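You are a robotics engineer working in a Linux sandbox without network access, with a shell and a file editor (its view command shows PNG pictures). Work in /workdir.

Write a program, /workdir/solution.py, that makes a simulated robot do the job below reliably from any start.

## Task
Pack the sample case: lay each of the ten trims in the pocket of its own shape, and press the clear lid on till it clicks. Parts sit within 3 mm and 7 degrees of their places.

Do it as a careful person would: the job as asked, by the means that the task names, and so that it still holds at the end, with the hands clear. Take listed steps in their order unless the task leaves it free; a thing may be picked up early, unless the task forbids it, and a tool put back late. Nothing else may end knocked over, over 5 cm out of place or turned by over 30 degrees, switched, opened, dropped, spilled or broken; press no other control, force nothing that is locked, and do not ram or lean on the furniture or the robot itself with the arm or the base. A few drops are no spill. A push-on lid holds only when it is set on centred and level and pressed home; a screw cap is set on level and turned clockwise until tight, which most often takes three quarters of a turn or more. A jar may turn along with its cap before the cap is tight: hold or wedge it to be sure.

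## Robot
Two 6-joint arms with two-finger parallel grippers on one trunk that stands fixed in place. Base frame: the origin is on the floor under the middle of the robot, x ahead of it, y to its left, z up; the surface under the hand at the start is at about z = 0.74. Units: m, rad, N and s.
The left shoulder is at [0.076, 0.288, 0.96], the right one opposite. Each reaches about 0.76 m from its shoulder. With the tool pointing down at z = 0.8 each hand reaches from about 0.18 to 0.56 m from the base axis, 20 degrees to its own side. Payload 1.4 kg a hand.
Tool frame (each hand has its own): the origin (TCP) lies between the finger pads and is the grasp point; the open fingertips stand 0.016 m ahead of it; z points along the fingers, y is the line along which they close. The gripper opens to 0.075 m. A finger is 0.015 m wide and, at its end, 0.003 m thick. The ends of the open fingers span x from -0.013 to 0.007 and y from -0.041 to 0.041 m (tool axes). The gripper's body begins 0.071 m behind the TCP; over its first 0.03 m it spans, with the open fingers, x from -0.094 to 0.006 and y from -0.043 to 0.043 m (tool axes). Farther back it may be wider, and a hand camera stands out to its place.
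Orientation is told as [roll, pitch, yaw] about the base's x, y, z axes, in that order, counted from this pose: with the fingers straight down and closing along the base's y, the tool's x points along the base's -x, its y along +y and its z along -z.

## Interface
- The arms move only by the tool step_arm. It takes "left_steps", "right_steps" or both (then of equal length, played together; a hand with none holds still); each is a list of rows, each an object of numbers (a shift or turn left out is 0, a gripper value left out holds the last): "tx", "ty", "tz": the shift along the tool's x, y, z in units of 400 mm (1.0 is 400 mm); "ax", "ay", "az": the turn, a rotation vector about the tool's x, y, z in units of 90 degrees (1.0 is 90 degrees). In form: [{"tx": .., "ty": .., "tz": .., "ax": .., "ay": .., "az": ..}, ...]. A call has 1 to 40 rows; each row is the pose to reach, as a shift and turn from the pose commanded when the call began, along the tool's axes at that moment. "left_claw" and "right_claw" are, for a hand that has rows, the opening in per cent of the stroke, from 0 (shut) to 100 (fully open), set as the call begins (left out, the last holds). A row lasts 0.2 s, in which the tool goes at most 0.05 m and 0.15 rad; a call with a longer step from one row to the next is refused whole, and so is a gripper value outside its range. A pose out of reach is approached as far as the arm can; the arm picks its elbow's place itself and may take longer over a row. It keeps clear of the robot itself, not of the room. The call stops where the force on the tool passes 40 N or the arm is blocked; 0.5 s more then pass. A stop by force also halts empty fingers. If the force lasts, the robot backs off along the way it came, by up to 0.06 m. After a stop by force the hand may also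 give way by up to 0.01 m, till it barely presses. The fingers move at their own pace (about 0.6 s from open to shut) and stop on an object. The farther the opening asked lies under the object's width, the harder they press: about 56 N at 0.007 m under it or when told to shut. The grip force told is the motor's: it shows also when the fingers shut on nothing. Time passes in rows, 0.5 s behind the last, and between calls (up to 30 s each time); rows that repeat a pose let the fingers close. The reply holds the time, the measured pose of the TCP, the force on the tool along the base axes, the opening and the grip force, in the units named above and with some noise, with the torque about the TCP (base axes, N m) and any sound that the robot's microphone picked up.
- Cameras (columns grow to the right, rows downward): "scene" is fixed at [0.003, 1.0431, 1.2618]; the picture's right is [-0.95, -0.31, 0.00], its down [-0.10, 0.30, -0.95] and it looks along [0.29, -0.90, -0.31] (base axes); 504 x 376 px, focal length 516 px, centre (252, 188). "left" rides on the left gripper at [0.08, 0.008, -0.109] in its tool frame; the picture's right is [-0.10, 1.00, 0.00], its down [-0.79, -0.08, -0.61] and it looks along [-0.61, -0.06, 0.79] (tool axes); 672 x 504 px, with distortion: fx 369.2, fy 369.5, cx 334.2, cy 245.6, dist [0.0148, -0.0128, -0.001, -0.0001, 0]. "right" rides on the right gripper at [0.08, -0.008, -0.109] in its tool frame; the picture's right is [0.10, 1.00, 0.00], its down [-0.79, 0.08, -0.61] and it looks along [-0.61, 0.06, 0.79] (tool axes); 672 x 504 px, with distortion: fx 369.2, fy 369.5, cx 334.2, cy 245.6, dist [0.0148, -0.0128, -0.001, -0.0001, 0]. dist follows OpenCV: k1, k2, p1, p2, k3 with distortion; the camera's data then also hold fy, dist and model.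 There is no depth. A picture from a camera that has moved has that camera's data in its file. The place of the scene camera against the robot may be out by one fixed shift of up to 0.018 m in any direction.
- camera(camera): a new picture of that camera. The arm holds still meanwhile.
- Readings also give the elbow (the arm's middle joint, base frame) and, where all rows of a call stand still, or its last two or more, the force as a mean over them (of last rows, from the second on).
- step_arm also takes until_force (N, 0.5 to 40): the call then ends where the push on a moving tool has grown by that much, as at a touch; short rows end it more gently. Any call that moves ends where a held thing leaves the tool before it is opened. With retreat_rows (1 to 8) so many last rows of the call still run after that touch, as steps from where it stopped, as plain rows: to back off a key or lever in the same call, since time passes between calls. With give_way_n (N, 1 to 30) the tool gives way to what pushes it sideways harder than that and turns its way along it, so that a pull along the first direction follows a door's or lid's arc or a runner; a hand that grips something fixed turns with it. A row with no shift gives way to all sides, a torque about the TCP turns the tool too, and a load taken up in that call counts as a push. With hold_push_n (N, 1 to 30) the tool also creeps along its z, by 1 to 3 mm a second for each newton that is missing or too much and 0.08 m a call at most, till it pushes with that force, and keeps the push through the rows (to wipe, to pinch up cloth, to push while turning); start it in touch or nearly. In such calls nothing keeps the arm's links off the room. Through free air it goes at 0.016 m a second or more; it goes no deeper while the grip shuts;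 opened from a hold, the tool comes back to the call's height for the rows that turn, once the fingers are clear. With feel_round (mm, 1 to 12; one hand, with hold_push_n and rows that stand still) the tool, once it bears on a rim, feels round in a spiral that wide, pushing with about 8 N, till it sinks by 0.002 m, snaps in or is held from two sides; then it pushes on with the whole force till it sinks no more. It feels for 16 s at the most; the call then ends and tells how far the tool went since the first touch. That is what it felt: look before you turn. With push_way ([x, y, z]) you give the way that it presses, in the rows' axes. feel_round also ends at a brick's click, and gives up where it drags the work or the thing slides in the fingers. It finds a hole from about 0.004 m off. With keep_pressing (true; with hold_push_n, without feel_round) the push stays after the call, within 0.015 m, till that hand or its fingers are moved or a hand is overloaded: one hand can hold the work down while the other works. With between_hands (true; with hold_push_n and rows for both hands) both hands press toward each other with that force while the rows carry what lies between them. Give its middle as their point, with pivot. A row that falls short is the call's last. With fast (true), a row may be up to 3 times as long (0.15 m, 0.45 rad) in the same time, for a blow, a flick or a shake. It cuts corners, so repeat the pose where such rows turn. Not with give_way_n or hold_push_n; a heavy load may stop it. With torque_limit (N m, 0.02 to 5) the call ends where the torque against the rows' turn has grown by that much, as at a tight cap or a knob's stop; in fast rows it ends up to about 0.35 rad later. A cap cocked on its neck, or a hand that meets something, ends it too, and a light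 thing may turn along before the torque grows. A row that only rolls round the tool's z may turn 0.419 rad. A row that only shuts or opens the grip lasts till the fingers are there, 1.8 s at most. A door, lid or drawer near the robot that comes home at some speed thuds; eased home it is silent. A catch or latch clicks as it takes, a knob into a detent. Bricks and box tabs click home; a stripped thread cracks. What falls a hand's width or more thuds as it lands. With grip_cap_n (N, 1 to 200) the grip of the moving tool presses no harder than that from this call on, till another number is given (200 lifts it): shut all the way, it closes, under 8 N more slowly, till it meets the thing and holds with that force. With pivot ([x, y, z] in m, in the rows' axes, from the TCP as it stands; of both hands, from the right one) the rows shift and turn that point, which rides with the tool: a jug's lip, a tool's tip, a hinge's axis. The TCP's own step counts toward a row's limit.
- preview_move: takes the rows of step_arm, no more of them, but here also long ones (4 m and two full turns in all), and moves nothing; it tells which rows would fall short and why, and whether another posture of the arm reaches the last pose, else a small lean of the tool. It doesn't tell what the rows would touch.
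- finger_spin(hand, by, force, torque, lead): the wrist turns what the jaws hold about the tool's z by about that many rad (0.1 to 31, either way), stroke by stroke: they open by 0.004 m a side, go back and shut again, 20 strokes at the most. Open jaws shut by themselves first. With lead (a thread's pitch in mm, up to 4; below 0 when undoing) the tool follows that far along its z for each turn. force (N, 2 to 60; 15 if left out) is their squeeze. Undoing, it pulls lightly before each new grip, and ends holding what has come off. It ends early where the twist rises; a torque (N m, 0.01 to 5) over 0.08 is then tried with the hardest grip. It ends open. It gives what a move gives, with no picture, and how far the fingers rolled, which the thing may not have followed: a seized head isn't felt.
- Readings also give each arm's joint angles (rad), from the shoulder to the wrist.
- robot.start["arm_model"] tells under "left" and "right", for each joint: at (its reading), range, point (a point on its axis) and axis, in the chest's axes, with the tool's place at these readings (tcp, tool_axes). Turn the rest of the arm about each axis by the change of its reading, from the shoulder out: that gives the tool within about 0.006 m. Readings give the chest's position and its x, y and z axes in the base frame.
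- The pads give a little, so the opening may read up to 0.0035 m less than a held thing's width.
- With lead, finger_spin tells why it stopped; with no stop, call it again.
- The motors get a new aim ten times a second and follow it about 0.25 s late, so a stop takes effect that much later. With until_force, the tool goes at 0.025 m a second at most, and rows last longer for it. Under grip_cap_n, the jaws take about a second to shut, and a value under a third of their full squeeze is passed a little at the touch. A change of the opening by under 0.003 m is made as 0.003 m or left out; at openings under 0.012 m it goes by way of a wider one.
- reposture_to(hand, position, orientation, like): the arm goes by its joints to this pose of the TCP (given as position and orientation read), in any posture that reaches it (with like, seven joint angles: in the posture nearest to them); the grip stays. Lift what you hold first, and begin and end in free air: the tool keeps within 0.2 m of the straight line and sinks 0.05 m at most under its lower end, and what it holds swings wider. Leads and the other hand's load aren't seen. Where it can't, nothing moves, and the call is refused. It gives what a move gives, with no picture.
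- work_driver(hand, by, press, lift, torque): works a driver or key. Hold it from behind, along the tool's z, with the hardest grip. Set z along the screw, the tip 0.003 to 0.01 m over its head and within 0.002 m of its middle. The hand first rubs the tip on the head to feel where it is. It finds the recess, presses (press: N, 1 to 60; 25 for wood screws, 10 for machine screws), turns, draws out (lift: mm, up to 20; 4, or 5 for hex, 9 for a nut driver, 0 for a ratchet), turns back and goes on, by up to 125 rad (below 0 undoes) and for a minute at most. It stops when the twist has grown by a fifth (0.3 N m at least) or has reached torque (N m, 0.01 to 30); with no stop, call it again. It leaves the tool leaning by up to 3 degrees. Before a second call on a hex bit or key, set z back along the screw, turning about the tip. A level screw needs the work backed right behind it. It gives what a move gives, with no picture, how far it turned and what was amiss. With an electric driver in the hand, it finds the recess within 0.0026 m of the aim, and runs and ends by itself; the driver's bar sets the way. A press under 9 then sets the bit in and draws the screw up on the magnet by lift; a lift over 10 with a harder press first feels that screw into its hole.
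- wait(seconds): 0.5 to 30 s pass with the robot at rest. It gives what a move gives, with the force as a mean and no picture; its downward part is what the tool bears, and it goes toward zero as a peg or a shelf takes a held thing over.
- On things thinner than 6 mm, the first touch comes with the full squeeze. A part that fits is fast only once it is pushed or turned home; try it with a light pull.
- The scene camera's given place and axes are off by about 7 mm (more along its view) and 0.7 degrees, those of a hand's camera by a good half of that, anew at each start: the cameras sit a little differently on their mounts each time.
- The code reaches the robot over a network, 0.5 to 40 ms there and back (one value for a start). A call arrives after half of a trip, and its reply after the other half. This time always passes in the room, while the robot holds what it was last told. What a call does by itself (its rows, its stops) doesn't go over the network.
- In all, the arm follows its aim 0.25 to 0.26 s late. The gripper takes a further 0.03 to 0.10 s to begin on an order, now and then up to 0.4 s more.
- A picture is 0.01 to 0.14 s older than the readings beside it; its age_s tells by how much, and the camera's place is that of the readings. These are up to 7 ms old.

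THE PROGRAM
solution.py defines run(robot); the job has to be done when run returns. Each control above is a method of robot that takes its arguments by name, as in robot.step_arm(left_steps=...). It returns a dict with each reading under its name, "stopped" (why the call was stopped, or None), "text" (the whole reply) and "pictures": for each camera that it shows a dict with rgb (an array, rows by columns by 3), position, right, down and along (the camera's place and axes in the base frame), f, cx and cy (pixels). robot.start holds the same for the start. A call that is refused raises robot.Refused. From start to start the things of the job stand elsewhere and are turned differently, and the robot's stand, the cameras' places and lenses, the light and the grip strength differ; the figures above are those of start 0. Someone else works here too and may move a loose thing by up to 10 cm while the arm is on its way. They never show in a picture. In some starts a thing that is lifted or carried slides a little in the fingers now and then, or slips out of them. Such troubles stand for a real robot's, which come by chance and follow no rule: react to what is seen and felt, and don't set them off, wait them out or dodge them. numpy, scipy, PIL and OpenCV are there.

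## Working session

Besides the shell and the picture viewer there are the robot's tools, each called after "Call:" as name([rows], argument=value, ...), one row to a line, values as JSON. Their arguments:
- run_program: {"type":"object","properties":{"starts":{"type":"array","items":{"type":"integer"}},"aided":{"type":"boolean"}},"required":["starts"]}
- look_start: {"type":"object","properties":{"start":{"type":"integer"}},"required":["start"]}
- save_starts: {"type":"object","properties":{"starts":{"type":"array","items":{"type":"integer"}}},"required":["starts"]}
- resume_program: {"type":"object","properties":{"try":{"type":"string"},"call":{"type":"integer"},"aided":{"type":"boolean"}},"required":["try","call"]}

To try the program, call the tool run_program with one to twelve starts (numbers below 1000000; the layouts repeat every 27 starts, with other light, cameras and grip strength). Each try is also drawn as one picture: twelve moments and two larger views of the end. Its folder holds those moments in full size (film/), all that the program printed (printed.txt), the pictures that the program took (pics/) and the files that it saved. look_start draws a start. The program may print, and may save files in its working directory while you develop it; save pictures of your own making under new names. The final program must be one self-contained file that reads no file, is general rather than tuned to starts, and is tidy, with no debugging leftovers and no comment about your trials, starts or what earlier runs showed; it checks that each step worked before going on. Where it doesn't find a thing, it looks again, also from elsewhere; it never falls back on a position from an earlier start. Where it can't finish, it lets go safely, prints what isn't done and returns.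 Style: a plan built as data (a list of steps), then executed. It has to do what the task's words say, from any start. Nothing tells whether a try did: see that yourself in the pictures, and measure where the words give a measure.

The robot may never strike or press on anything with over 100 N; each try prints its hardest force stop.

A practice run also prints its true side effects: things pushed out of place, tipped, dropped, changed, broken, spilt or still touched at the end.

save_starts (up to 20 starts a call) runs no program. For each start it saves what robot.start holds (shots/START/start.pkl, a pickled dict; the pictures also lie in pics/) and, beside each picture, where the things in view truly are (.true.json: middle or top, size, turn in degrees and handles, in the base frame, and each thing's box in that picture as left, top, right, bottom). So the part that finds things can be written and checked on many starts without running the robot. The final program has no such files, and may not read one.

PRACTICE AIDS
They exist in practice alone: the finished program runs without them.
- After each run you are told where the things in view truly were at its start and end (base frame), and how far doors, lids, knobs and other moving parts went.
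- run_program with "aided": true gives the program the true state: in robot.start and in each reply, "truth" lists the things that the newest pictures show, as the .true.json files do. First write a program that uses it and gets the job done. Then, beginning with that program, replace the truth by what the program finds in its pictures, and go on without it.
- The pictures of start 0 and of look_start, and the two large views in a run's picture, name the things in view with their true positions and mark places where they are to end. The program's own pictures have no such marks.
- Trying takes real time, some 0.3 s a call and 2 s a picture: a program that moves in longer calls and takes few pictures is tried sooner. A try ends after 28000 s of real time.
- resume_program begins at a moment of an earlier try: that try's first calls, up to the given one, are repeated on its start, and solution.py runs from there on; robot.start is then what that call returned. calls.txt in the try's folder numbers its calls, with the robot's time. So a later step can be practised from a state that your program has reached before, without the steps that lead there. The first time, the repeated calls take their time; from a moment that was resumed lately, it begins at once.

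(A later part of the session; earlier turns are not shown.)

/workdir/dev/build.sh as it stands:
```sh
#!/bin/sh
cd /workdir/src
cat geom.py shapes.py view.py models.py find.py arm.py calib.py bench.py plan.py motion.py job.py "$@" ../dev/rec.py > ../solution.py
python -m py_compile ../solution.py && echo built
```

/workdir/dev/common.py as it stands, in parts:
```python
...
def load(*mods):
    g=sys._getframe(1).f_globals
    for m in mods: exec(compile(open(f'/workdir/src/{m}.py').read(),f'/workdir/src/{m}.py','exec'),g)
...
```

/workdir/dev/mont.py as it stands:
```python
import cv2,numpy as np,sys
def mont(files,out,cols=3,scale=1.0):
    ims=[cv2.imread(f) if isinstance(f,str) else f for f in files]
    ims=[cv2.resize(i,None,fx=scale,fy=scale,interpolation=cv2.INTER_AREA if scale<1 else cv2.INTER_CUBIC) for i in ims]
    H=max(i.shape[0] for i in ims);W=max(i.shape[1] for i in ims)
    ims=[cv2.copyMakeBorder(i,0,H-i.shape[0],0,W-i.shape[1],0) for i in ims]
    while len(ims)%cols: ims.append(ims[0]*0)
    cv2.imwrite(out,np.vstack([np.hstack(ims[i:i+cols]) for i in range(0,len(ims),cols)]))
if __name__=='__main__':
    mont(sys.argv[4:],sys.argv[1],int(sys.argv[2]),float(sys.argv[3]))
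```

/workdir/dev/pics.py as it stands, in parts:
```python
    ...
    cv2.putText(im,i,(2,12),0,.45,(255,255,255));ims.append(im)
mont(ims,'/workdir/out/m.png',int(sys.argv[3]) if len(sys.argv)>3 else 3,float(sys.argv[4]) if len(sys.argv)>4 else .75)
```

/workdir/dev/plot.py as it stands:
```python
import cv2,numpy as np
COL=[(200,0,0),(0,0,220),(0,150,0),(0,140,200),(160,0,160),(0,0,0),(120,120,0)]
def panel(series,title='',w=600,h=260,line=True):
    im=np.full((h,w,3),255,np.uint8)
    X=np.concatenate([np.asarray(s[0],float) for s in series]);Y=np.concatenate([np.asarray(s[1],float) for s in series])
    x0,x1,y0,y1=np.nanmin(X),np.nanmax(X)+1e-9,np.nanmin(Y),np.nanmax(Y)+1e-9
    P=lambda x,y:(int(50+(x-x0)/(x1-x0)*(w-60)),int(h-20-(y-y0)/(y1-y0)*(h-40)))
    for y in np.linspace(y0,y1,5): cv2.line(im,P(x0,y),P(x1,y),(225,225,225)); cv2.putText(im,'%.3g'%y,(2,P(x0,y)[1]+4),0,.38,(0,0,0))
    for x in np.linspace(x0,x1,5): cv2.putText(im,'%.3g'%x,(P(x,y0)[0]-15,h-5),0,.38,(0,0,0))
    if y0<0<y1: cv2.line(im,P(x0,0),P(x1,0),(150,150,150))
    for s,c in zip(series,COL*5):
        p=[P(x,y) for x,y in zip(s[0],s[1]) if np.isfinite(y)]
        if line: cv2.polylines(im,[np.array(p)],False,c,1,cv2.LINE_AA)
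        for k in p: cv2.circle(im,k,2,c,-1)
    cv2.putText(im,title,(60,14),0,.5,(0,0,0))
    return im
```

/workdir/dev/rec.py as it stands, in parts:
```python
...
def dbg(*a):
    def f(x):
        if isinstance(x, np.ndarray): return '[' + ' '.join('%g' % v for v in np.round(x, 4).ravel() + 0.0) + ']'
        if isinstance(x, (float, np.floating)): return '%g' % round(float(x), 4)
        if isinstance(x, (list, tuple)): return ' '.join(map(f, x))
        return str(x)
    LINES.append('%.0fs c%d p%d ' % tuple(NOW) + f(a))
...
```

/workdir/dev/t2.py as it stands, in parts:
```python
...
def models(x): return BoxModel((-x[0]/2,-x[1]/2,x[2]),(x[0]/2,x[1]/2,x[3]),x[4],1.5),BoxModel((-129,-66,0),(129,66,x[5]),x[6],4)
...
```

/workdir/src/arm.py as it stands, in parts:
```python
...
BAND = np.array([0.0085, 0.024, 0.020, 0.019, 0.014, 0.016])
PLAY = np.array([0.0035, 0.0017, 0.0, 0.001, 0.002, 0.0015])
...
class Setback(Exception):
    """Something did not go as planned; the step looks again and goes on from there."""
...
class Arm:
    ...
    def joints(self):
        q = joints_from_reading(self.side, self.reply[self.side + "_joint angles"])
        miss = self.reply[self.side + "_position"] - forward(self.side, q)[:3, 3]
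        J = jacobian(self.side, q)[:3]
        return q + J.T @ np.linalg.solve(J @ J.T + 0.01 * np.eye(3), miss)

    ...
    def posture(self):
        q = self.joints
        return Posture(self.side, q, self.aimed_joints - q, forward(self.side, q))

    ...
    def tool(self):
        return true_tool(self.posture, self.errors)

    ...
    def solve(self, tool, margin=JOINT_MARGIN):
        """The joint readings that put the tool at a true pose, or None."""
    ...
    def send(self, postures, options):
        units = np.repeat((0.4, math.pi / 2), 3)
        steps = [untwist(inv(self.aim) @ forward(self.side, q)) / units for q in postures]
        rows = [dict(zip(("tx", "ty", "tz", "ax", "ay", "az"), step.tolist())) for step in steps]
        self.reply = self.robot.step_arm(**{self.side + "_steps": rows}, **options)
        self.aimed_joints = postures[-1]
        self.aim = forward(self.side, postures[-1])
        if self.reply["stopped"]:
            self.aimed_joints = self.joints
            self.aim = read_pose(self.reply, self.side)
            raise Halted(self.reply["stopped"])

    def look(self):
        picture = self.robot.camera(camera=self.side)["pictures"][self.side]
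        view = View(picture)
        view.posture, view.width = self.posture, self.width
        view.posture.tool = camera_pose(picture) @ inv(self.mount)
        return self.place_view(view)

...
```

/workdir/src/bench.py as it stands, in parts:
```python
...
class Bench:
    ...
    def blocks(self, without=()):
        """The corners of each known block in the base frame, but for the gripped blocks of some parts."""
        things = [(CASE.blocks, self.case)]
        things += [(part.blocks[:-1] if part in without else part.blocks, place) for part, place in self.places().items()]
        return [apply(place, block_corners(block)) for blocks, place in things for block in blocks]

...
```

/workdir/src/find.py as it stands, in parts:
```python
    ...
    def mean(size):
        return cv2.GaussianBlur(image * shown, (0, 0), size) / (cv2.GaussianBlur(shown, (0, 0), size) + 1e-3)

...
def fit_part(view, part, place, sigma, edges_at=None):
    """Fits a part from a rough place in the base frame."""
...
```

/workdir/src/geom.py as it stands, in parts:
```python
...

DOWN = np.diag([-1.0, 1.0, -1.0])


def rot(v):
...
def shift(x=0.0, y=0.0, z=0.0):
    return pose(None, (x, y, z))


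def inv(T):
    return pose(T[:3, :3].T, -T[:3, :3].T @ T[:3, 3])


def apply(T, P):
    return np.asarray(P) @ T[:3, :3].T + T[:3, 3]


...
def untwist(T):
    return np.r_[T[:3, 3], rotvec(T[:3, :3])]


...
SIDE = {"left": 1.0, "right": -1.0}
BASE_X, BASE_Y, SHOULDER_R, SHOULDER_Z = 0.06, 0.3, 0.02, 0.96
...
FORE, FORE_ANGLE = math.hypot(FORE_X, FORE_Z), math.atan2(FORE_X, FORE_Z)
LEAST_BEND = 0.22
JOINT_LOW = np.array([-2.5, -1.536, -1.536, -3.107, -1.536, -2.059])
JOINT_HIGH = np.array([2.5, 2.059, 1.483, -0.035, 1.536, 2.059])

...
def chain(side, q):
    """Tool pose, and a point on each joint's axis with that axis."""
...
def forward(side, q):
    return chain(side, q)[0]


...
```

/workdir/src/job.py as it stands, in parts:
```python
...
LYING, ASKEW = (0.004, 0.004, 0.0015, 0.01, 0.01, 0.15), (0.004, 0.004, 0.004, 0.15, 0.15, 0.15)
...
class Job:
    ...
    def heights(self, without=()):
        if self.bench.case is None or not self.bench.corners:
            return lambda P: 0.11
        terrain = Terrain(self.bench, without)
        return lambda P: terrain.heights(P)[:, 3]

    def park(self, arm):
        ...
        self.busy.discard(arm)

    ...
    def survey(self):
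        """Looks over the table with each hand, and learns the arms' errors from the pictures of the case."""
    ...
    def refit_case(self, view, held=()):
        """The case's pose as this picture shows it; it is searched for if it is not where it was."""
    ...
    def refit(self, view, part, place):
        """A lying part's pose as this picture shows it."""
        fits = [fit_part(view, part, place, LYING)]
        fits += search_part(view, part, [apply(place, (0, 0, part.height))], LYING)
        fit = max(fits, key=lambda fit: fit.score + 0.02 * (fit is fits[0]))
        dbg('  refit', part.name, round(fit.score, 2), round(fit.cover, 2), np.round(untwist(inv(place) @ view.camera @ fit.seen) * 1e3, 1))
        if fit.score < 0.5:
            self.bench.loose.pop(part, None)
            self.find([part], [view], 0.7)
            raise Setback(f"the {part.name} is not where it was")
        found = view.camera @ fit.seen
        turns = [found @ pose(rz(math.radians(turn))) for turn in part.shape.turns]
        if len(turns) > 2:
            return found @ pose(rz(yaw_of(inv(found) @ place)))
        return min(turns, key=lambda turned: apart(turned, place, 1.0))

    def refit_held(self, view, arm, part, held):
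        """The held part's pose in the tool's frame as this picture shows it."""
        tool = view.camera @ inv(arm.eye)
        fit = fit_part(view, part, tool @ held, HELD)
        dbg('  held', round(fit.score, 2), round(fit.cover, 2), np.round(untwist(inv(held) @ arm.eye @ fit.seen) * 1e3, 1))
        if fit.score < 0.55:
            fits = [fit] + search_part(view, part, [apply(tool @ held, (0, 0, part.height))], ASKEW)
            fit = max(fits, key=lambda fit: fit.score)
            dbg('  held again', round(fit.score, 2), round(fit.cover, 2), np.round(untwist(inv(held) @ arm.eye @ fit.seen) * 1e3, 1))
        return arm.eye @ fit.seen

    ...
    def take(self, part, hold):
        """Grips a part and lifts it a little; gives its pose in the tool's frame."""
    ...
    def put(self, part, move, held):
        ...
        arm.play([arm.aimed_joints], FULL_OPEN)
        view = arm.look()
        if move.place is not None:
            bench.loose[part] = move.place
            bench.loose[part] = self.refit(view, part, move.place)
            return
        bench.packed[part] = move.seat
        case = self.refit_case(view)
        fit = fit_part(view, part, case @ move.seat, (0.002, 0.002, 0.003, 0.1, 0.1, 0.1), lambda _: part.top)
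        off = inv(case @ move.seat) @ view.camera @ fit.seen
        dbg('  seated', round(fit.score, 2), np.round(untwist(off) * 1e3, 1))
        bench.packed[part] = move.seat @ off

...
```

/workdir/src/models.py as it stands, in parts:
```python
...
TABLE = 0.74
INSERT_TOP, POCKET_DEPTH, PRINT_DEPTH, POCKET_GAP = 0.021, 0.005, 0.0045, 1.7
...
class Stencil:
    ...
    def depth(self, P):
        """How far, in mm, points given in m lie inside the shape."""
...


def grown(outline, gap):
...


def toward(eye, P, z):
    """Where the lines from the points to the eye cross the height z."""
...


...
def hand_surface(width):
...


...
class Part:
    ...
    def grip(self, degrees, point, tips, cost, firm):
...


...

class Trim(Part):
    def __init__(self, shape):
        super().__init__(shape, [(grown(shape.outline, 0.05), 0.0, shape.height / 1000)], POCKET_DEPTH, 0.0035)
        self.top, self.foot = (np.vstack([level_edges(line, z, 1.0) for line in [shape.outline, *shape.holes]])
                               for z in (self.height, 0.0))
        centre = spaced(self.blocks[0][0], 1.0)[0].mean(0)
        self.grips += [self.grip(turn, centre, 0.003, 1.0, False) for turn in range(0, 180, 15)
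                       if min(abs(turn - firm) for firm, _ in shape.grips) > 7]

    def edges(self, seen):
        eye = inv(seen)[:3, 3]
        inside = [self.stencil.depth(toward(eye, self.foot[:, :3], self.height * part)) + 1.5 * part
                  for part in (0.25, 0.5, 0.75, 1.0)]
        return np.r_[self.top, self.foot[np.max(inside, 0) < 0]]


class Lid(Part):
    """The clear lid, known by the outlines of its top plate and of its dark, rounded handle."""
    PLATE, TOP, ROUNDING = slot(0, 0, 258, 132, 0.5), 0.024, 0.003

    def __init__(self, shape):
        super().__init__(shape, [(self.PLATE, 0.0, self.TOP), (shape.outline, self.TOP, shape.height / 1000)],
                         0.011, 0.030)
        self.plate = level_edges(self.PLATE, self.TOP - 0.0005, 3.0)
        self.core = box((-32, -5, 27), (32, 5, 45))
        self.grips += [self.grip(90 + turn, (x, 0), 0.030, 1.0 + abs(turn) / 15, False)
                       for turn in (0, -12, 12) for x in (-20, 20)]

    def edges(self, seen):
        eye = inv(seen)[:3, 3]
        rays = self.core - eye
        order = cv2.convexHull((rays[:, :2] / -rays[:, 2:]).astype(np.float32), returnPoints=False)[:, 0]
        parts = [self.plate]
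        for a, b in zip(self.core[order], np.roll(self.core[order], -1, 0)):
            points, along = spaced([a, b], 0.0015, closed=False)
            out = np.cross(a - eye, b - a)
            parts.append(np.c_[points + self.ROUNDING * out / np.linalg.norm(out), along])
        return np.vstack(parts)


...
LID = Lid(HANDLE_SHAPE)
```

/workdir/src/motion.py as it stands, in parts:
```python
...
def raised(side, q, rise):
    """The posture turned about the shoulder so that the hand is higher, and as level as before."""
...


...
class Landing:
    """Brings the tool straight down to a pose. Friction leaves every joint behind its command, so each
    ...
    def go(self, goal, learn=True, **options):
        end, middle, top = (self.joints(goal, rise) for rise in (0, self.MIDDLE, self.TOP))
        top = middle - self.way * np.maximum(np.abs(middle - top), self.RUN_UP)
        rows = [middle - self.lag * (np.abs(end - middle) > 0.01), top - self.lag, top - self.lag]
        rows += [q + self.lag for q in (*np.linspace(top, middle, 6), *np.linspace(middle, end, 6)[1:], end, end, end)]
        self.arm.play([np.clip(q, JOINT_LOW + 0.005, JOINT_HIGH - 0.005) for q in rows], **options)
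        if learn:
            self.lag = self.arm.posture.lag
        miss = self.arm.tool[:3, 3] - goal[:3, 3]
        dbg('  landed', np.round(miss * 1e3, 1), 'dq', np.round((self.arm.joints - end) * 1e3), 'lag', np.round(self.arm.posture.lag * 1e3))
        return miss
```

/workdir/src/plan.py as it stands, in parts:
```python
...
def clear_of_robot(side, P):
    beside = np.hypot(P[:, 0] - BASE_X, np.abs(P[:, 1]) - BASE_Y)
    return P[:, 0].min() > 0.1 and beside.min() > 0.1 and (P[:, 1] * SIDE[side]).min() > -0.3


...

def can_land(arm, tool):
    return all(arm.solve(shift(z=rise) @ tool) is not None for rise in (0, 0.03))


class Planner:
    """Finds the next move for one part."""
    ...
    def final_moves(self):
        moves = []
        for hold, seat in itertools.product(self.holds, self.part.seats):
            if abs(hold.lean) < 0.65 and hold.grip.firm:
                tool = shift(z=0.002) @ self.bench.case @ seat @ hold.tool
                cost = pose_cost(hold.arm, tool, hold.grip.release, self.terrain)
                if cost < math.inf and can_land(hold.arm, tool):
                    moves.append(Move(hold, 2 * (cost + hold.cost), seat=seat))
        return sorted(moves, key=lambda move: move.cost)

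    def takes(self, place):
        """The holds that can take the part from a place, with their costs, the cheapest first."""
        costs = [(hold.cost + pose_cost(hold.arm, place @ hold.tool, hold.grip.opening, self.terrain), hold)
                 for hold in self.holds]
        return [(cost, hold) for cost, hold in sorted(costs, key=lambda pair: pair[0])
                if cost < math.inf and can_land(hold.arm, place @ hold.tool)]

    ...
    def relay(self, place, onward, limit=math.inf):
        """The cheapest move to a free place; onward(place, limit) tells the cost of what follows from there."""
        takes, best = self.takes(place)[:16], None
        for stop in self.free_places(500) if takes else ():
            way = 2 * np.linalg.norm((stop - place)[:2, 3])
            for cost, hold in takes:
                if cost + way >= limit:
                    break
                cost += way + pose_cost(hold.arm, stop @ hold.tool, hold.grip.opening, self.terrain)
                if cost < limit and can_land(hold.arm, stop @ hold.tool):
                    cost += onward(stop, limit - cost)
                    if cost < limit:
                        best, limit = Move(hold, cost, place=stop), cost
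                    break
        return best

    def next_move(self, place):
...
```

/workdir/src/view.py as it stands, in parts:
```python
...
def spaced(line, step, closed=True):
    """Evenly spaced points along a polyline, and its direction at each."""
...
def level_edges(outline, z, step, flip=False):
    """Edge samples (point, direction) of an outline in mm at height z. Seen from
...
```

Call:
run_program(starts=[0,8])

```text
start 0: the program ran to its end; ended at 25 s after 706 calls; force stops 0; side effects: none; picture: runs/014_start0/film.png
truly, at the start (base frame, m): sample case middle [0.33, -0.01, 0.75], turned -90.0 degrees; strap buckle middle [0.515, 0.177, 0.746], turned 119.0 degrees; round ring middle [0.385, -0.207, 0.745], turned 162.0 degrees; wedge cord lock middle [0.29, -0.184, 0.746], turned 99.0 degrees; strap slider middle [0.602, 0.2, 0.745], turned -86.0 degrees; triangle ring middle [0.314, -0.24, 0.745], turned -133.0 degrees; oval cord lock middle [0.587, 0.124, 0.746], turned 111.0 degrees; strap hook middle [0.495, -0.252, 0.745], turned 153.0 degrees; half-round ring middle [0.634, -0.012, 0.745], turned -41.0 degrees; ladder lock middle [0.616, -0.229, 0.745], turned -61.0 degrees; bell cord end middle [0.219, 0.065, 0.747], turned -86.0 degrees; sample case lid middle [0.484, -0.016, 0.764], turned -90.0 degrees; drum hood middle [0.285, -0.337, 0.75], turned -90.0 degrees; baffle ring middle [0.38, -0.36, 0.749], turned -90.0 degrees; separator drum middle [0.471, -0.358, 0.776], turned -140.0 degrees; blue toggle button middle [0.324, 0.301, 0.759], turned -90.0 degrees
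truly, at the end (base frame, m): sample case middle [0.33, -0.01, 0.75], turned -90.0 degrees; strap buckle middle [0.515, 0.177, 0.746], turned 119.0 degrees; round ring middle [0.385, -0.207, 0.745], turned 162.0 degrees; wedge cord lock middle [0.29, -0.184, 0.746], turned 99.0 degrees; strap slider middle [0.602, 0.2, 0.745], turned -86.0 degrees; triangle ring middle [0.314, -0.24, 0.745], turned -133.0 degrees; oval cord lock middle [0.587, 0.124, 0.746], turned 111.0 degrees; strap hook middle [0.495, -0.252, 0.745], turned 153.0 degrees; half-round ring middle [0.634, -0.012, 0.745], turned -41.0 degrees; ladder lock middle [0.616, -0.229, 0.745], turned -61.0 degrees; bell cord end middle [0.219, 0.065, 0.747], turned -86.0 degrees; sample case lid middle [0.484, -0.016, 0.764], turned -90.0 degrees; toggle spring middle [0.28, 0.436, 0.753], turned -90.0 degrees; spring holder middle [0.28, 0.49, 0.744], turned -90.0 degrees; rotor middle [0.258, -0.501, 0.747], turned -70.0 degrees; small thumb nut middle [0.258, -0.565, 0.747], turned -90.0 degrees

start 8: the program ran to its end; ended at 26 s after 706 calls; force stops 0; side effects: none; picture: runs/014_start8/film.png
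truly, at the start (base frame, m): sample case middle [0.28, 0.04, 0.75], turned -90.0 degrees; strap buckle middle [0.427, 0.289, 0.746], turned -42.0 degrees; round ring middle [0.408, -0.206, 0.745], turned -10.0 degrees; wedge cord lock middle [0.567, -0.227, 0.746], turned 161.0 degrees; strap slider middle [0.264, 0.221, 0.745], turned -99.0 degrees; triangle ring middle [0.277, -0.155, 0.745], turned 44.0 degrees; oval cord lock middle [0.338, 0.273, 0.746], turned -32.0 degrees; strap hook middle [0.203, -0.157, 0.745], turned 43.0 degrees; half-round ring middle [0.201, 0.232, 0.745], turned 128.0 degrees; ladder lock middle [0.485, -0.111, 0.745], turned 111.0 degrees; bell cord end middle [0.542, 0.046, 0.747], turned 19.0 degrees; sample case lid middle [0.441, 0.079, 0.764], turned -91.0 degrees; blue toggle button middle [0.274, 0.351, 0.759], turned -90.0 degrees; red toggle button middle [0.226, 0.351, 0.759], turned -90.0 degrees; drum hood middle [0.235, -0.287, 0.75], turned -90.0 degrees; baffle ring middle [0.33, -0.31, 0.749], turned -90.0 degrees
truly, at the end (base frame, m): sample case middle [0.28, 0.04, 0.75], turned -90.0 degrees; strap buckle middle [0.427, 0.289, 0.746], turned -42.0 degrees; round ring middle [0.408, -0.206, 0.745], turned -10.0 degrees; wedge cord lock middle [0.567, -0.227, 0.746], turned 161.0 degrees; strap slider middle [0.264, 0.221, 0.745], turned -99.0 degrees; triangle ring middle [0.277, -0.155, 0.745], turned 44.0 degrees; oval cord lock middle [0.338, 0.273, 0.746], turned -32.0 degrees; strap hook middle [0.203, -0.157, 0.745], turned 43.0 degrees; half-round ring middle [0.201, 0.232, 0.745], turned 128.0 degrees; ladder lock middle [0.485, -0.111, 0.745], turned 111.0 degrees; bell cord end middle [0.542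, 0.046, 0.747], turned 19.0 degrees; sample case lid middle [0.441, 0.079, 0.764], turned -91.0 degrees; separator base middle [0.345, -0.505, 0.779], turned -90.0 degrees; yellow toggle button middle [0.274, 0.399, 0.759], turned -90.0 degrees; small thumb nut middle [0.208, -0.515, 0.747], turned -90.0 degrees; green toggle button middle [0.226, 0.399, 0.759], turned -90.0 degrees
```

```bash
cd /workdir; cat > dev/body.py <<'E'
from common import *
import re,collections
D=[x for n in (0,8) for x in pickle.load(open(f'runs/014_start{n}/prev.pkl','rb'))]
C=collections.Counter(re.sub(r'[\d.\-]+','#',t)[:150] for s,p,t in D)
for k,v in C.most_common(12): print(v,repr(k))
print([t for s,p,t in D if 'body' in t][:3])
E
python dev/body.py
```

```text
1070 'every row is in reach'
68 "left hand would fall short: row # (row #: the arm would meet the robot's body; short by # m and # rad; no clear posture reaches the last pose from her"
63 "right hand would fall short: row #, # (row #: the arm would meet the robot's body; short by # m and # rad; no clear posture reaches the last pose from"
62 "left hand would fall short: row #, # (row #: the arm would meet the robot's body; short by # m and # rad; no clear posture reaches the last pose from "
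62 "right hand would fall short: row # (row #: the arm would meet the robot's body; short by # m and # rad; no clear posture reaches the last pose from he"
28 "left hand would fall short: row #, #, # (row #: the arm would meet the robot's body; short by # m and # rad; no clear posture reaches the last pose fr"
24 "right hand would fall short: row #, #, # (row #: the arm would meet the robot's body; short by # m and # rad; no clear posture reaches the last pose f"
9 "right hand would fall short: row #, #, #, # (row #: the arm would meet the robot's body; short by # m and # rad; no clear posture reaches the last pos"
8 "left hand would fall short: row #, #, #, # (row #: the arm would meet the robot's body; short by # m and # rad; no clear posture reaches the last pose"
2 "left hand would fall short: row #, #, #, #, # (row #: the arm would meet the robot's body; short by # m and # rad; no clear posture reaches the last p"
2 'right hand would fall short: row # (row #: the arm would meet the other arm; short by # m and # rad; no clear posture reaches the last pose from here)'
1 'left hand would fall short: row # (row #: joint # at its end (# is at the shoulder); short by # m and # rad; another posture of the arm reaches the la'
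["left hand would fall short: row 12 (row 12: the arm would meet the robot's body; short by 0.005 m and 0.017 rad; no clear posture reaches the last pose from here; it does with the tool turned by [-0.017, 0.262, 0.017] rad about the base axes)", "left hand would fall short: row 11, 12 (row 11: the arm would meet the robot's body; short by 0.012 m and 0.017 rad; no clear posture reaches the last pose from here)", "left hand would fall short: row 11, 12 (row 11: the arm would meet the robot's body; short by 0.004 m and 0.017 rad; no clear posture reaches the last pose from here)"]
```

```bash
cd /workdir; cat > dev/body.py <<'E'
from common import *
import re,collections
load('shapes','view','models')
D=[x for n in (0,8) for x in pickle.load(open(f'runs/014_start{n}/prev.pkl','rb'))]
Q=[];Y=[]
for s,p,t in D:
    m=np.array([SIDE[s],1,1,1,SIDE[s],SIDE[s]])
    if 'every' in t: Q+=[q*m for q in p[-4:]];Y+=[0]*4
    elif 'body' in t:
        k=int(re.search(r'row (\d+)',t).group(1))-1
        Q+=[p[k]*m,p[k-1]*m];Y+=[1,0]
        for j in re.search(r'row ([\d, ]+) \(',t).group(1).split(',')[1:]: Q.append(p[int(j)-1]*m);Y.append(1)
Q=np.array(Q);Y=np.array(Y);pickle.dump((Q,Y),open('out/body.pkl','wb'))
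C=[chain('left',q) for q in Q]
im=np.full((900,1400,3),255,np.uint8)
def pl(P,ox,oy,a,b,la,lb,sc=700):
    for o in (0,1):
        for p in P[Y==o]: cv2.circle(im,(int(ox+(p[a]-la)*sc),int(oy-(p[b]-lb)*sc)),1 if o==0 else 2,(200,200,200) if o==0 else (0,0,255),-1)
    for g in np.arange(-1,2,.1):
        x=int(ox+(g-la)*sc);y=int(oy-(g-lb)*sc)
        if ox<=x<ox+400: cv2.line(im,(x,oy),(x,oy-420),(255,200,150));cv2.putText(im,'%.1f'%g,(x,oy),0,.4,(0,0,0))
        if oy-420<y<=oy: cv2.line(im,(ox,y),(ox+400,y),(255,200,150));cv2.putText(im,'%.1f'%g,(ox,y),0,.4,(0,0,0))
E=np.array([c[1][2] for c in C]);W=np.array([c[1][3] for c in C]);W5=np.array([c[1][4] for c in C]);T=np.array([c[0][:3,3] for c in C]);Cm=np.array([apply(c[0],(.088,0,-.119)) for c in C])
pl(E,10,440,0,1,-.1,0);pl(W,470,440,0,1,0,-.3,550);pl(W5,930,440,0,1,0,-.3,550);pl(T,10,890,0,1,0,-.3,550);pl(Cm,470,890,0,1,0,-.3,550);pl(W,930,890,0,2,0,.75)
cv2.imwrite('out/m.png',im)
E
python dev/body.py
```

```text
(no output)
```

View /workdir/out/m.png

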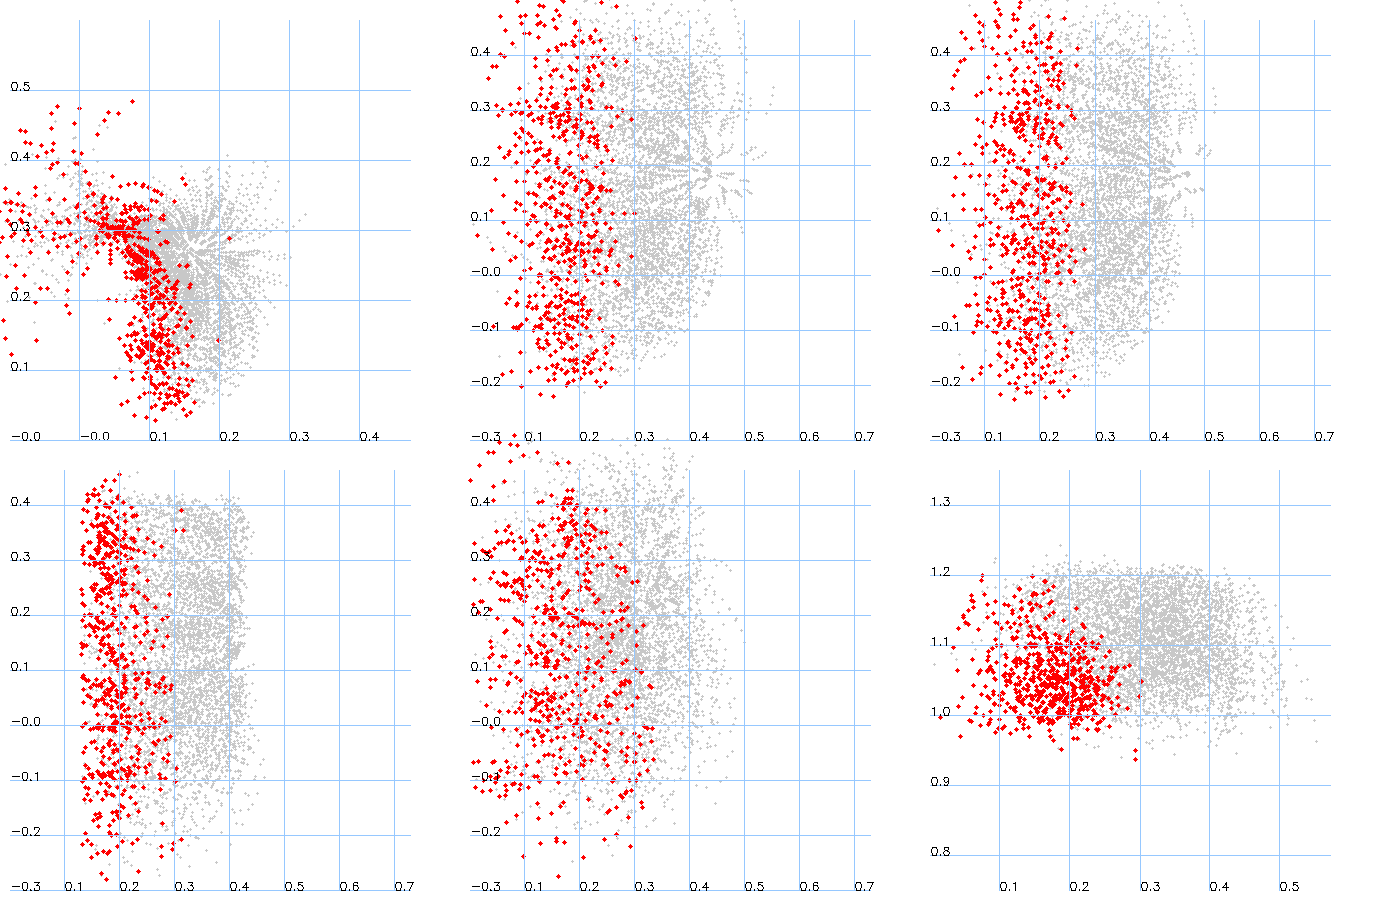

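```bash
cd /workdir; cat > dev/body2.py <<'E'
from common import *
load('shapes','view','models')
Q,Y=pickle.load(open('out/body.pkl','rb'))
C=[chain('left',q) for q in Q]
T=np.array([c[0] for c in C]);keep=T[:,0,3]<.36
T=T[keep];Y=Y[keep];Q=Q[keep];print(len(Y),Y.sum())
H=hand_surface(.075);H=H[::3]
P=np.einsum('nij,kj->nki',T[:,:3,:3],H)+T[:,None,:3,3]
def dist(P,X,Z):
    a=P[...,0]-X;b=P[...,2]-Z
    return np.where((a>0)&(b>0),np.hypot(a,b),np.maximum(a,b))
best=[]
for X in np.arange(.1,.2,.01):
  for Z in np.arange(.84,1.0,.01):
    d=dist(P,X,Z).min(1);o=np.argsort(d);miss=Y.sum()-np.cumsum(Y[o]);fa=np.cumsum(1-Y[o]);k=np.argmin(miss+fa);best.append((miss[k]+fa[k],X,Z,d[o][k],miss[k],fa[k]))
best.sort();print(np.array(best[:5]))
_,X,Z,d0,_,_=best[0];d=dist(P,X,Z);dm=d.min(1)
for lo in np.arange(-.03,.1,.005):
    m=(dm>=lo)&(dm<lo+.005);print('%.3f'%lo,m.sum(),Y[m].sum())
for i in np.where((Y==1)&(dm>d0+.012))[0][:25]: print(Q[i],T[i,:3,3],'%.3f'%dm[i],H[d[i].argmin()])
E
python dev/body2.py
```

```text
3824 615
[[136.      0.16    0.86    0.001 119.     17.   ]
 [136.      0.17    0.87   -0.009 119.     17.   ]
 [136.      0.18    0.88   -0.019 119.     17.   ]
 [136.      0.19    0.89   -0.029 119.     17.   ]
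 [138.      0.15    0.85    0.015 101.     37.   ]]
-0.030 37 37
-0.025 56 55
-0.020 54 53
-0.015 50 48
-0.010 71 69
-0.005 64 60
0.000 89 49
0.005 80 12
0.010 79 2
0.015 80 7
0.020 100 7
0.025 93 4
0.030 82 6
0.035 71 6
0.040 94 6
0.045 83 3
0.050 97 9
0.055 95 9
0.060 119 5
0.065 123 3
0.070 121 6
0.075 118 5
0.080 143 3
0.085 110 0
0.090 134 1
0.095 115 0
[-1.015 -0.464  0.925 -0.383  0.043 -0.502] [0.132 0.238 0.905] 0.030 [-0.001 -0.04   0.015]
[-0.071 -0.663  0.867 -0.199 -0.197 -1.581] [0.169 0.303 0.932] 0.056 [ 0.002 -0.037  0.015]
[-0.05  -0.75   0.973 -0.189 -0.215 -1.725] [0.151 0.302 0.912] 0.036 [ 0.002 -0.037  0.015]
[-0.138 -0.373  0.942 -0.798 -0.033 -0.149] [0.233 0.277 0.88 ] 0.059 [ 0.006 -0.041  0.012]
[-0.122 -0.44   1.066 -0.848 -0.036 -0.164] [0.211 0.283 0.86 ] 0.031 [ 0.006 -0.045 -0.011]
[ 0.107 -0.401  0.94  -0.503 -0.024  0.341] [0.169 0.293 0.891] 0.015 [-0.005  0.037  0.015]
[ 1.43  -0.602  0.863 -0.127 -0.408  0.8  ] [0.163 0.35  0.964] 0.082 [-0.005  0.037  0.015]
[ 1.622 -0.702  0.992 -0.108 -0.453  0.889] [0.162 0.342 0.949] 0.068 [-0.005  0.037  0.015]
[ 1.814 -0.802  1.121 -0.089 -0.499  0.978] [0.165 0.338 0.932] 0.054 [-0.005  0.037  0.015]
[ 2.006 -0.902  1.25  -0.07  -0.544  1.066] [0.172 0.34  0.914] 0.041 [-0.008 -0.037  0.012]
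[-0.763 -0.537  0.904 -0.757  0.039  0.089] [0.196 0.173 0.916] 0.044 [ 0.002 -0.037  0.015]
[-0.81  -0.621  1.024 -0.803  0.043  0.098] [0.178 0.18  0.895] 0.020 [ 0.002 -0.037  0.015]
[-0.717 -0.754  0.888 -0.59   0.185  0.329] [0.19  0.209 0.945] 0.073 [ 0.006 -0.041  0.012]
[-0.758 -0.859  1.007 -0.619  0.204  0.362] [0.177 0.215 0.923] 0.049 [ 0.002 -0.037  0.015]
[-0.8   -0.965  1.126 -0.648  0.222  0.395] [0.166 0.22  0.899] 0.025 [ 0.002 -0.037  0.015]
[-0.711 -0.624  1.086 -0.483  0.224 -1.664] [0.203 0.282 0.892] 0.023 [-0.008 -0.037  0.012]
[ 0.914 -0.983  1.069 -0.436 -0.239 -0.577] [0.132 0.367 0.906] 0.029 [0.006 0.037 0.015]
[-0.185 -0.671  1.028 -0.411 -0.369  1.513] [0.155 0.18  0.924] 0.045 [-0.005  0.037  0.015]
[-0.174 -0.759  1.149 -0.421 -0.402  1.651] [0.138 0.179 0.904] 0.028 [-0.005  0.037  0.015]
[-0.17  -0.62   0.827 -0.521 -0.019 -0.057] [0.209 0.274 0.941] 0.077 [ 0.006 -0.041  0.012]
[ 1.549 -0.724  0.948 -0.154 -0.422  1.23 ] [0.167 0.366 0.955] 0.076 [-0.005  0.037  0.015]
[ 1.717 -0.817  1.061 -0.141 -0.46   1.342] [0.164 0.365 0.938] 0.062 [-0.005  0.037  0.015]
[ 0.246 -0.624  0.913 -0.322  0.023  0.62 ] [0.152 0.301 0.92 ] 0.044 [0.006 0.037 0.015]
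[ 0.001 -0.625  0.977 -0.395  0.316  1.328] [0.176 0.311 0.9  ] 0.025 [0.006 0.037 0.015]
[-0.898 -0.329  0.84  -0.59   0.011  0.176] [0.151 0.176 0.899] 0.024 [ 0.002 -0.037  0.015]
```

```bash
cd /workdir; cat >> dev/body2.py <<'E'
print('----')
for X,Z in ((.16,.86),(.15,.85),(.15,.9),(.14,.95),(.16,.83)):
  d=dist(P,X,Z);dm=d.min(1)
  for e in (.6,.7,.75,.8):
    m=Q[:,2]<e
    print(X,Z,e,[(round(t,3),int(Y[m&(dm>t)].sum()),int((1-Y)[m&(dm<=t)].sum())) for t in (.005,.01,.015,.02,.03)])
d=dist(P,.16,.86);dm=d.min(1)
for i in np.where((Y==1)&(dm>.008)&(Q[:,2]<.8))[0][:25]: print(Q[i],T[i,:3,3],'%.3f'%dm[i],H[d[i].argmin()])
print(sorted(Q[Y==0,2])[-20:])
E
python dev/body2.py | sed -n '/----/,$p'
```

```text
----
0.16 0.86 0.6 [(0.005, 7, 19), (0.01, 3, 49), (0.015, 2, 78), (0.02, 0, 107), (0.03, 0, 196)]
0.16 0.86 0.7 [(0.005, 7, 23), (0.01, 3, 58), (0.015, 2, 95), (0.02, 0, 129), (0.03, 0, 228)]
0.16 0.86 0.75 [(0.005, 7, 23), (0.01, 3, 61), (0.015, 2, 101), (0.02, 0, 139), (0.03, 0, 246)]
0.16 0.86 0.8 [(0.005, 8, 25), (0.01, 4, 68), (0.015, 3, 113), (0.02, 1, 152), (0.03, 1, 270)]
0.15 0.85 0.6 [(0.005, 51, 0), (0.01, 30, 0), (0.015, 8, 13), (0.02, 3, 38), (0.03, 0, 98)]
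0.15 0.85 0.7 [(0.005, 59, 0), (0.01, 35, 0), (0.015, 8, 15), (0.02, 3, 44), (0.03, 0, 120)]
0.15 0.85 0.75 [(0.005, 61, 0), (0.01, 35, 0), (0.015, 8, 15), (0.02, 3, 46), (0.03, 0, 129)]
0.15 0.85 0.8 [(0.005, 66, 0), (0.01, 38, 0), (0.015, 9, 16), (0.02, 4, 50), (0.03, 1, 141)]
0.15 0.9 0.6 [(0.005, 10, 98), (0.01, 3, 122), (0.015, 0, 158), (0.02, 0, 201), (0.03, 0, 293)]
0.15 0.9 0.7 [(0.005, 11, 114), (0.01, 3, 144), (0.015, 0, 182), (0.02, 0, 230), (0.03, 0, 338)]
0.15 0.9 0.75 [(0.005, 13, 123), (0.01, 3, 154), (0.015, 0, 201), (0.02, 0, 254), (0.03, 0, 370)]
0.15 0.9 0.8 [(0.005, 15, 136), (0.01, 5, 169), (0.015, 1, 222), (0.02, 1, 279), (0.03, 1, 405)]
0.14 0.95 0.6 [(0.005, 19, 170), (0.01, 10, 199), (0.015, 5, 235), (0.02, 2, 275), (0.03, 0, 368)]
0.14 0.95 0.7 [(0.005, 24, 202), (0.01, 14, 236), (0.015, 6, 278), (0.02, 2, 322), (0.03, 0, 434)]
0.14 0.95 0.75 [(0.005, 25, 222), (0.01, 15, 261), (0.015, 7, 310), (0.02, 2, 359), (0.03, 0, 480)]
0.14 0.95 0.8 [(0.005, 27, 246), (0.01, 16, 293), (0.015, 8, 344), (0.02, 2, 399), (0.03, 0, 529)]
0.16 0.83 0.6 [(0.005, 77, 3), (0.01, 50, 6), (0.015, 34, 17), (0.02, 23, 29), (0.03, 3, 68)]
0.16 0.83 0.7 [(0.005, 89, 3), (0.01, 60, 7), (0.015, 39, 20), (0.02, 26, 35), (0.03, 3, 80)]
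0.16 0.83 0.75 [(0.005, 96, 3), (0.01, 67, 8), (0.015, 42, 21), (0.02, 29, 36), (0.03, 3, 86)]
0.16 0.83 0.8 [(0.005, 101, 3), (0.01, 71, 8), (0.015, 45, 21), (0.02, 32, 38), (0.03, 4, 94)]
[-1.228  0.547  0.265 -1.018  0.331 -1.472] [ 0.288 -0.054  0.836] 0.015 [-0.094 -0.052 -0.086]
[ 0.617 -0.668  0.785 -0.149  0.068  1.348] [0.164 0.335 0.955] 0.079 [0.006 0.037 0.015]
[-1.33   0.899 -0.36  -0.746  0.346 -1.678] [ 0.278 -0.179  0.84 ] 0.017 [-0.075 -0.066 -0.062]
[-1.216  0.573  0.238 -0.966  0.226 -1.679] [ 0.279 -0.062  0.823] 0.016 [-0.094 -0.052 -0.086]
[np.float64(1.1987375870581622), np.float64(1.2016263102359797), np.float64(1.2033011197502224), np.float64(1.2113628130981409), np.float64(1.2115341339510373), np.float64(1.2232626733522565), np.float64(1.2310112227172818), np.float64(1.232979457265639), np.float64(1.2390585999027968), np.float64(1.2550744239970535), np.float64(1.256730419455849), np.float64(1.266738456183532), np.float64(1.2695327621656567), np.float64(1.2709152372488428), np.float64(1.2795004368085099), np.float64(1.296386725438328), np.float64(1.319249084837224), np.float64(1.348759432470699), np.float64(1.413725713362374), np.float64(1.4415127913872667)]
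```

```bash
cd /workdir
python - <<'E'
import re
def sub(f,a,b):
    s=open(f).read(); assert s.count(a)==1,(f,a,s.count(a)); open(f,'w').write(s.replace(a,b))
sub('src/geom.py','2.059, 1.483,','2.059, 0.8,')
s=open('src/models.py').read()
i=s.index('class Trim(Part):');j=s.index('class Lid(Part):')
s=s[:i]+'''class Trim(Part):
    ROUNDING = 0.001

    def __init__(self, shape):
        super().__init__(shape, [(grown(shape.outline, 0.05), 0.0, shape.height / 1000)], POCKET_DEPTH, 0.0035)
        self.walls = np.vstack([level_edges(shape.outline, 0, 1.0)]
                               + [level_edges(hole, 0, 1.0, flip=True) for hole in shape.holes])
        centre = spaced(self.blocks[0][0], 1.0)[0].mean(0)
        self.grips += [self.grip(turn, centre, 0.003, 1.0, False) for turn in range(0, 180, 15)
                       if min(abs(turn - firm) for firm, _ in shape.grips) > 7]

    def edges(self, seen, feet=True):
        """The top edges of the walls, and the feet of those that face the camera and are not hidden."""
        eye, r, foot, way = inv(seen)[:3, 3], self.ROUNDING, self.walls[:, :3], self.walls[:, 3:]
        out = np.cross(way, UP)
        sight = eye - foot - UP * self.height / 2
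        angle = np.arctan2((sight * out).sum(1), sight[:, 2])[:, None]
        facing = angle[:, 0] > 0
        rim = foot + out * r * (np.cos(angle) - 1) + UP * (np.where(angle > 0, r, self.height - r) - r * np.sin(angle))
        crest = foot - 0.15 * r * out + UP * (self.height - 0.3 * r)
        hidden = np.max([self.stencil.depth(toward(eye, foot, self.height * part)) + 1.5 * part
                         for part in (0.25, 0.5, 0.75, 1.0)], 0) >= 0
        return np.r_[np.c_[rim, way][~facing | (~hidden & feet)], np.c_[crest, way][angle[:, 0] > 0.2]]


'''+s[j:]
open('src/models.py','w').write(s)
sub('src/geom.py','DOWN = np.diag([-1.0, 1.0, -1.0])\n','DOWN = np.diag([-1.0, 1.0, -1.0])\nUP = np.array([0.0, 0.0, 1.0])\n')
sub('src/arm.py','''        self.reply = self.robot.step_arm(**{self.side + "_steps": rows}, **options)
''','''        if "fall short" in self.robot.preview_move(**{self.side + "_steps": rows})["text"]:
            raise Setback("the way is out of reach")
        self.reply = self.robot.step_arm(**{self.side + "_steps": rows}, **options)
''')
sub('src/plan.py','''    beside = np.hypot(P[:, 0] - BASE_X, np.abs(P[:, 1]) - BASE_Y)
    return P[:, 0].min() > 0.1 and beside.min() > 0.1 and (P[:, 1] * SIDE[side]).min() > -0.3
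''','''    """Whether the hand's points keep off the robot's plinth and out of the other arm's parking place."""
    gap = np.maximum(P[:, ::2] - PLINTH, 0)
    return np.linalg.norm(gap, axis=1).min() > 0.018 and (P[:, 1] * SIDE[side]).min() > -0.3
''')
sub('src/plan.py','''def can_land(arm, tool):
    return all(arm.solve(shift(z=rise) @ tool) is not None for rise in (0, 0.03))
''','''def can_land(arm, tool, opening):
    postures = [arm.solve(shift(z=rise) @ tool) for rise in (0, 0.03)]
    return all(q is not None and clear_of_robot(arm.side, apply(forward(arm.side, q), hand_surface(opening)))
               for q in postures)
''')
s=open('src/plan.py').read()
s=s.replace('can_land(hold.arm, tool)','can_land(hold.arm, tool, hold.grip.opening)').replace('can_land(hold.arm, place @ hold.tool)','can_land(hold.arm, place @ hold.tool, hold.grip.opening)').replace('can_land(hold.arm, stop @ hold.tool)','can_land(hold.arm, stop @ hold.tool, hold.grip.opening)')
open('src/plan.py','w').write(s)
sub('src/geom.py','LEAST_BEND = 0.22\n','LEAST_BEND = 0.22\nPLINTH = np.array([0.16, 0.86])     # how far ahead and how high the robot\'s stand reaches\n')
sub('src/motion.py','''        end, middle, top = (self.joints(goal, rise) for rise in (0, self.MIDDLE, self.TOP))
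''','''        end, middle, top = (self.joints(goal, rise) + PLAY * self.way for rise in (0, self.MIDDLE, self.TOP))
''')
sub('src/motion.py','''            self.lag = self.arm.posture.lag
''','''            self.lag = self.way * np.clip(self.arm.posture.lag * self.way, 0, 3 * BAND)
''')
sub('src/job.py','lambda _: part.top)','lambda seen: part.edges(seen, feet=False))')
sub('src/job.py','''        return lambda P: terrain.heights(P)[:, 3]
''','''        return lambda P: np.maximum(terrain.heights(P)[:, 3], (PLINTH[1] - TABLE) * (P[:, 0] < PLINTH[0] + 0.025))
''')
sub('src/job.py','if fit.score < 0.5:','if fit.share < 0.6:')
sub('src/job.py','if fit.score < 0.55:','if fit.share < 0.6:')
s=open('src/job.py').read()
s=s.replace("round(fit.score, 2), round(fit.cover, 2)","round(fit.share, 2), round(fit.score, 2), round(fit.cover, 2)")
open('src/job.py','w').write(s)
E
cat > /tmp/p5.py <<'E'

def run(robot):
    job = Job(robot)
    job.survey()
    bench = job.bench
    move = Planner(bench, job.arms.values(), LID).next_move(bench.loose[LID])
    dbg('MOVE', move.hold.arm.side, round(math.degrees(move.hold.lean)), round(math.degrees(move.hold.grip.turn)), 'relay' if move.seat is None else 'direct', move.cost)
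    part = LID
    held = job.take(LID, move.hold)
    arm = move.hold.arm
    target = bench.case @ move.seat
    landing = Landing(arm, target @ inv(held))
    job.go(arm, raised(arm.side, landing.joints(target @ inv(held)), 0.06), apply(held, part.rim))
    def sight():
        nonlocal held, target
        view = arm.look()
        held = job.refit_held(view, arm, part, held)
        target = job.refit_case(view, [(part, inv(arm.eye) @ held)]) @ move.seat
        off = inv(target) @ view.camera @ inv(arm.eye) @ held
        dbg('  off', np.round(untwist(off) * 1e3, 1), arm.reply[arm.side + '_contact_force'])
    sight()
    landing.go(shift(z=0.022) @ target @ inv(held))
    sight()
    landing.go(shift(z=0.001) @ target @ inv(held), learn=False)
    sight()
    dbg(arm.reply['text'].replace('\n', ' | ')[:300])
    for push in (6, 12, 20, 28):
        way = (arm.tool[:3, :3].T @ -UP).tolist()
        r = robot.step_arm(**{arm.side + '_steps': [{}] * 12}, hold_push_n=push, push_way=way)
        arm.reply = r
        dbg(push, r['stopped'], [l for l in r['text'].split('\n') if not l.startswith(('chest', 'left_j', 'right_j', 'left_e', 'right_e', 'right_' if arm.side == 'left' else 'left_'))])
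        sight()
    r = robot.step_arm(**{arm.side + '_steps': [{}] * 4, arm.side + '_claw': 60})
    dbg(r['text'].replace('\n', ' | ')[:900])
    up = arm.tool[:3, :3].T @ UP * 0.06 / .4
    arm.reply = robot.step_arm(**{arm.side + '_steps': [dict(zip(('tx', 'ty', 'tz'), (up * k).tolist())) for k in (.25, .5, .75, 1, 1)]})
    q = arm.joints
    T = forward(arm.side, q)
    r = robot.reposture_to(hand=arm.side, position=T[:3, 3].tolist(), orientation=Rotation.from_matrix(T[:3, :3] @ DOWN).as_euler('xyz').tolist())
    dbg(r['text'].replace('\n', ' | ')[:900])
    arm.reply = r; arm.aim = T; arm.aimed_joints = q
    dbg('lag after reposture', arm.posture.lag * 1e3)
    landing = Landing(arm, arm.tool)
    for _ in range(2): landing.go(shift(z=0.06) @ target @ inv(held))
    bench.packed[LID] = move.seat
    view = arm.look()
    case = job.refit_case(view)
    fit = fit_part(view, LID, case @ move.seat, ASKEW)
    dbg('lid', fit.share, untwist(inv(case @ move.seat) @ view.camera @ fit.seen) * 1e3)
    job.park(arm)
E
dev/build.sh /tmp/p5.py
```

```text
built
```

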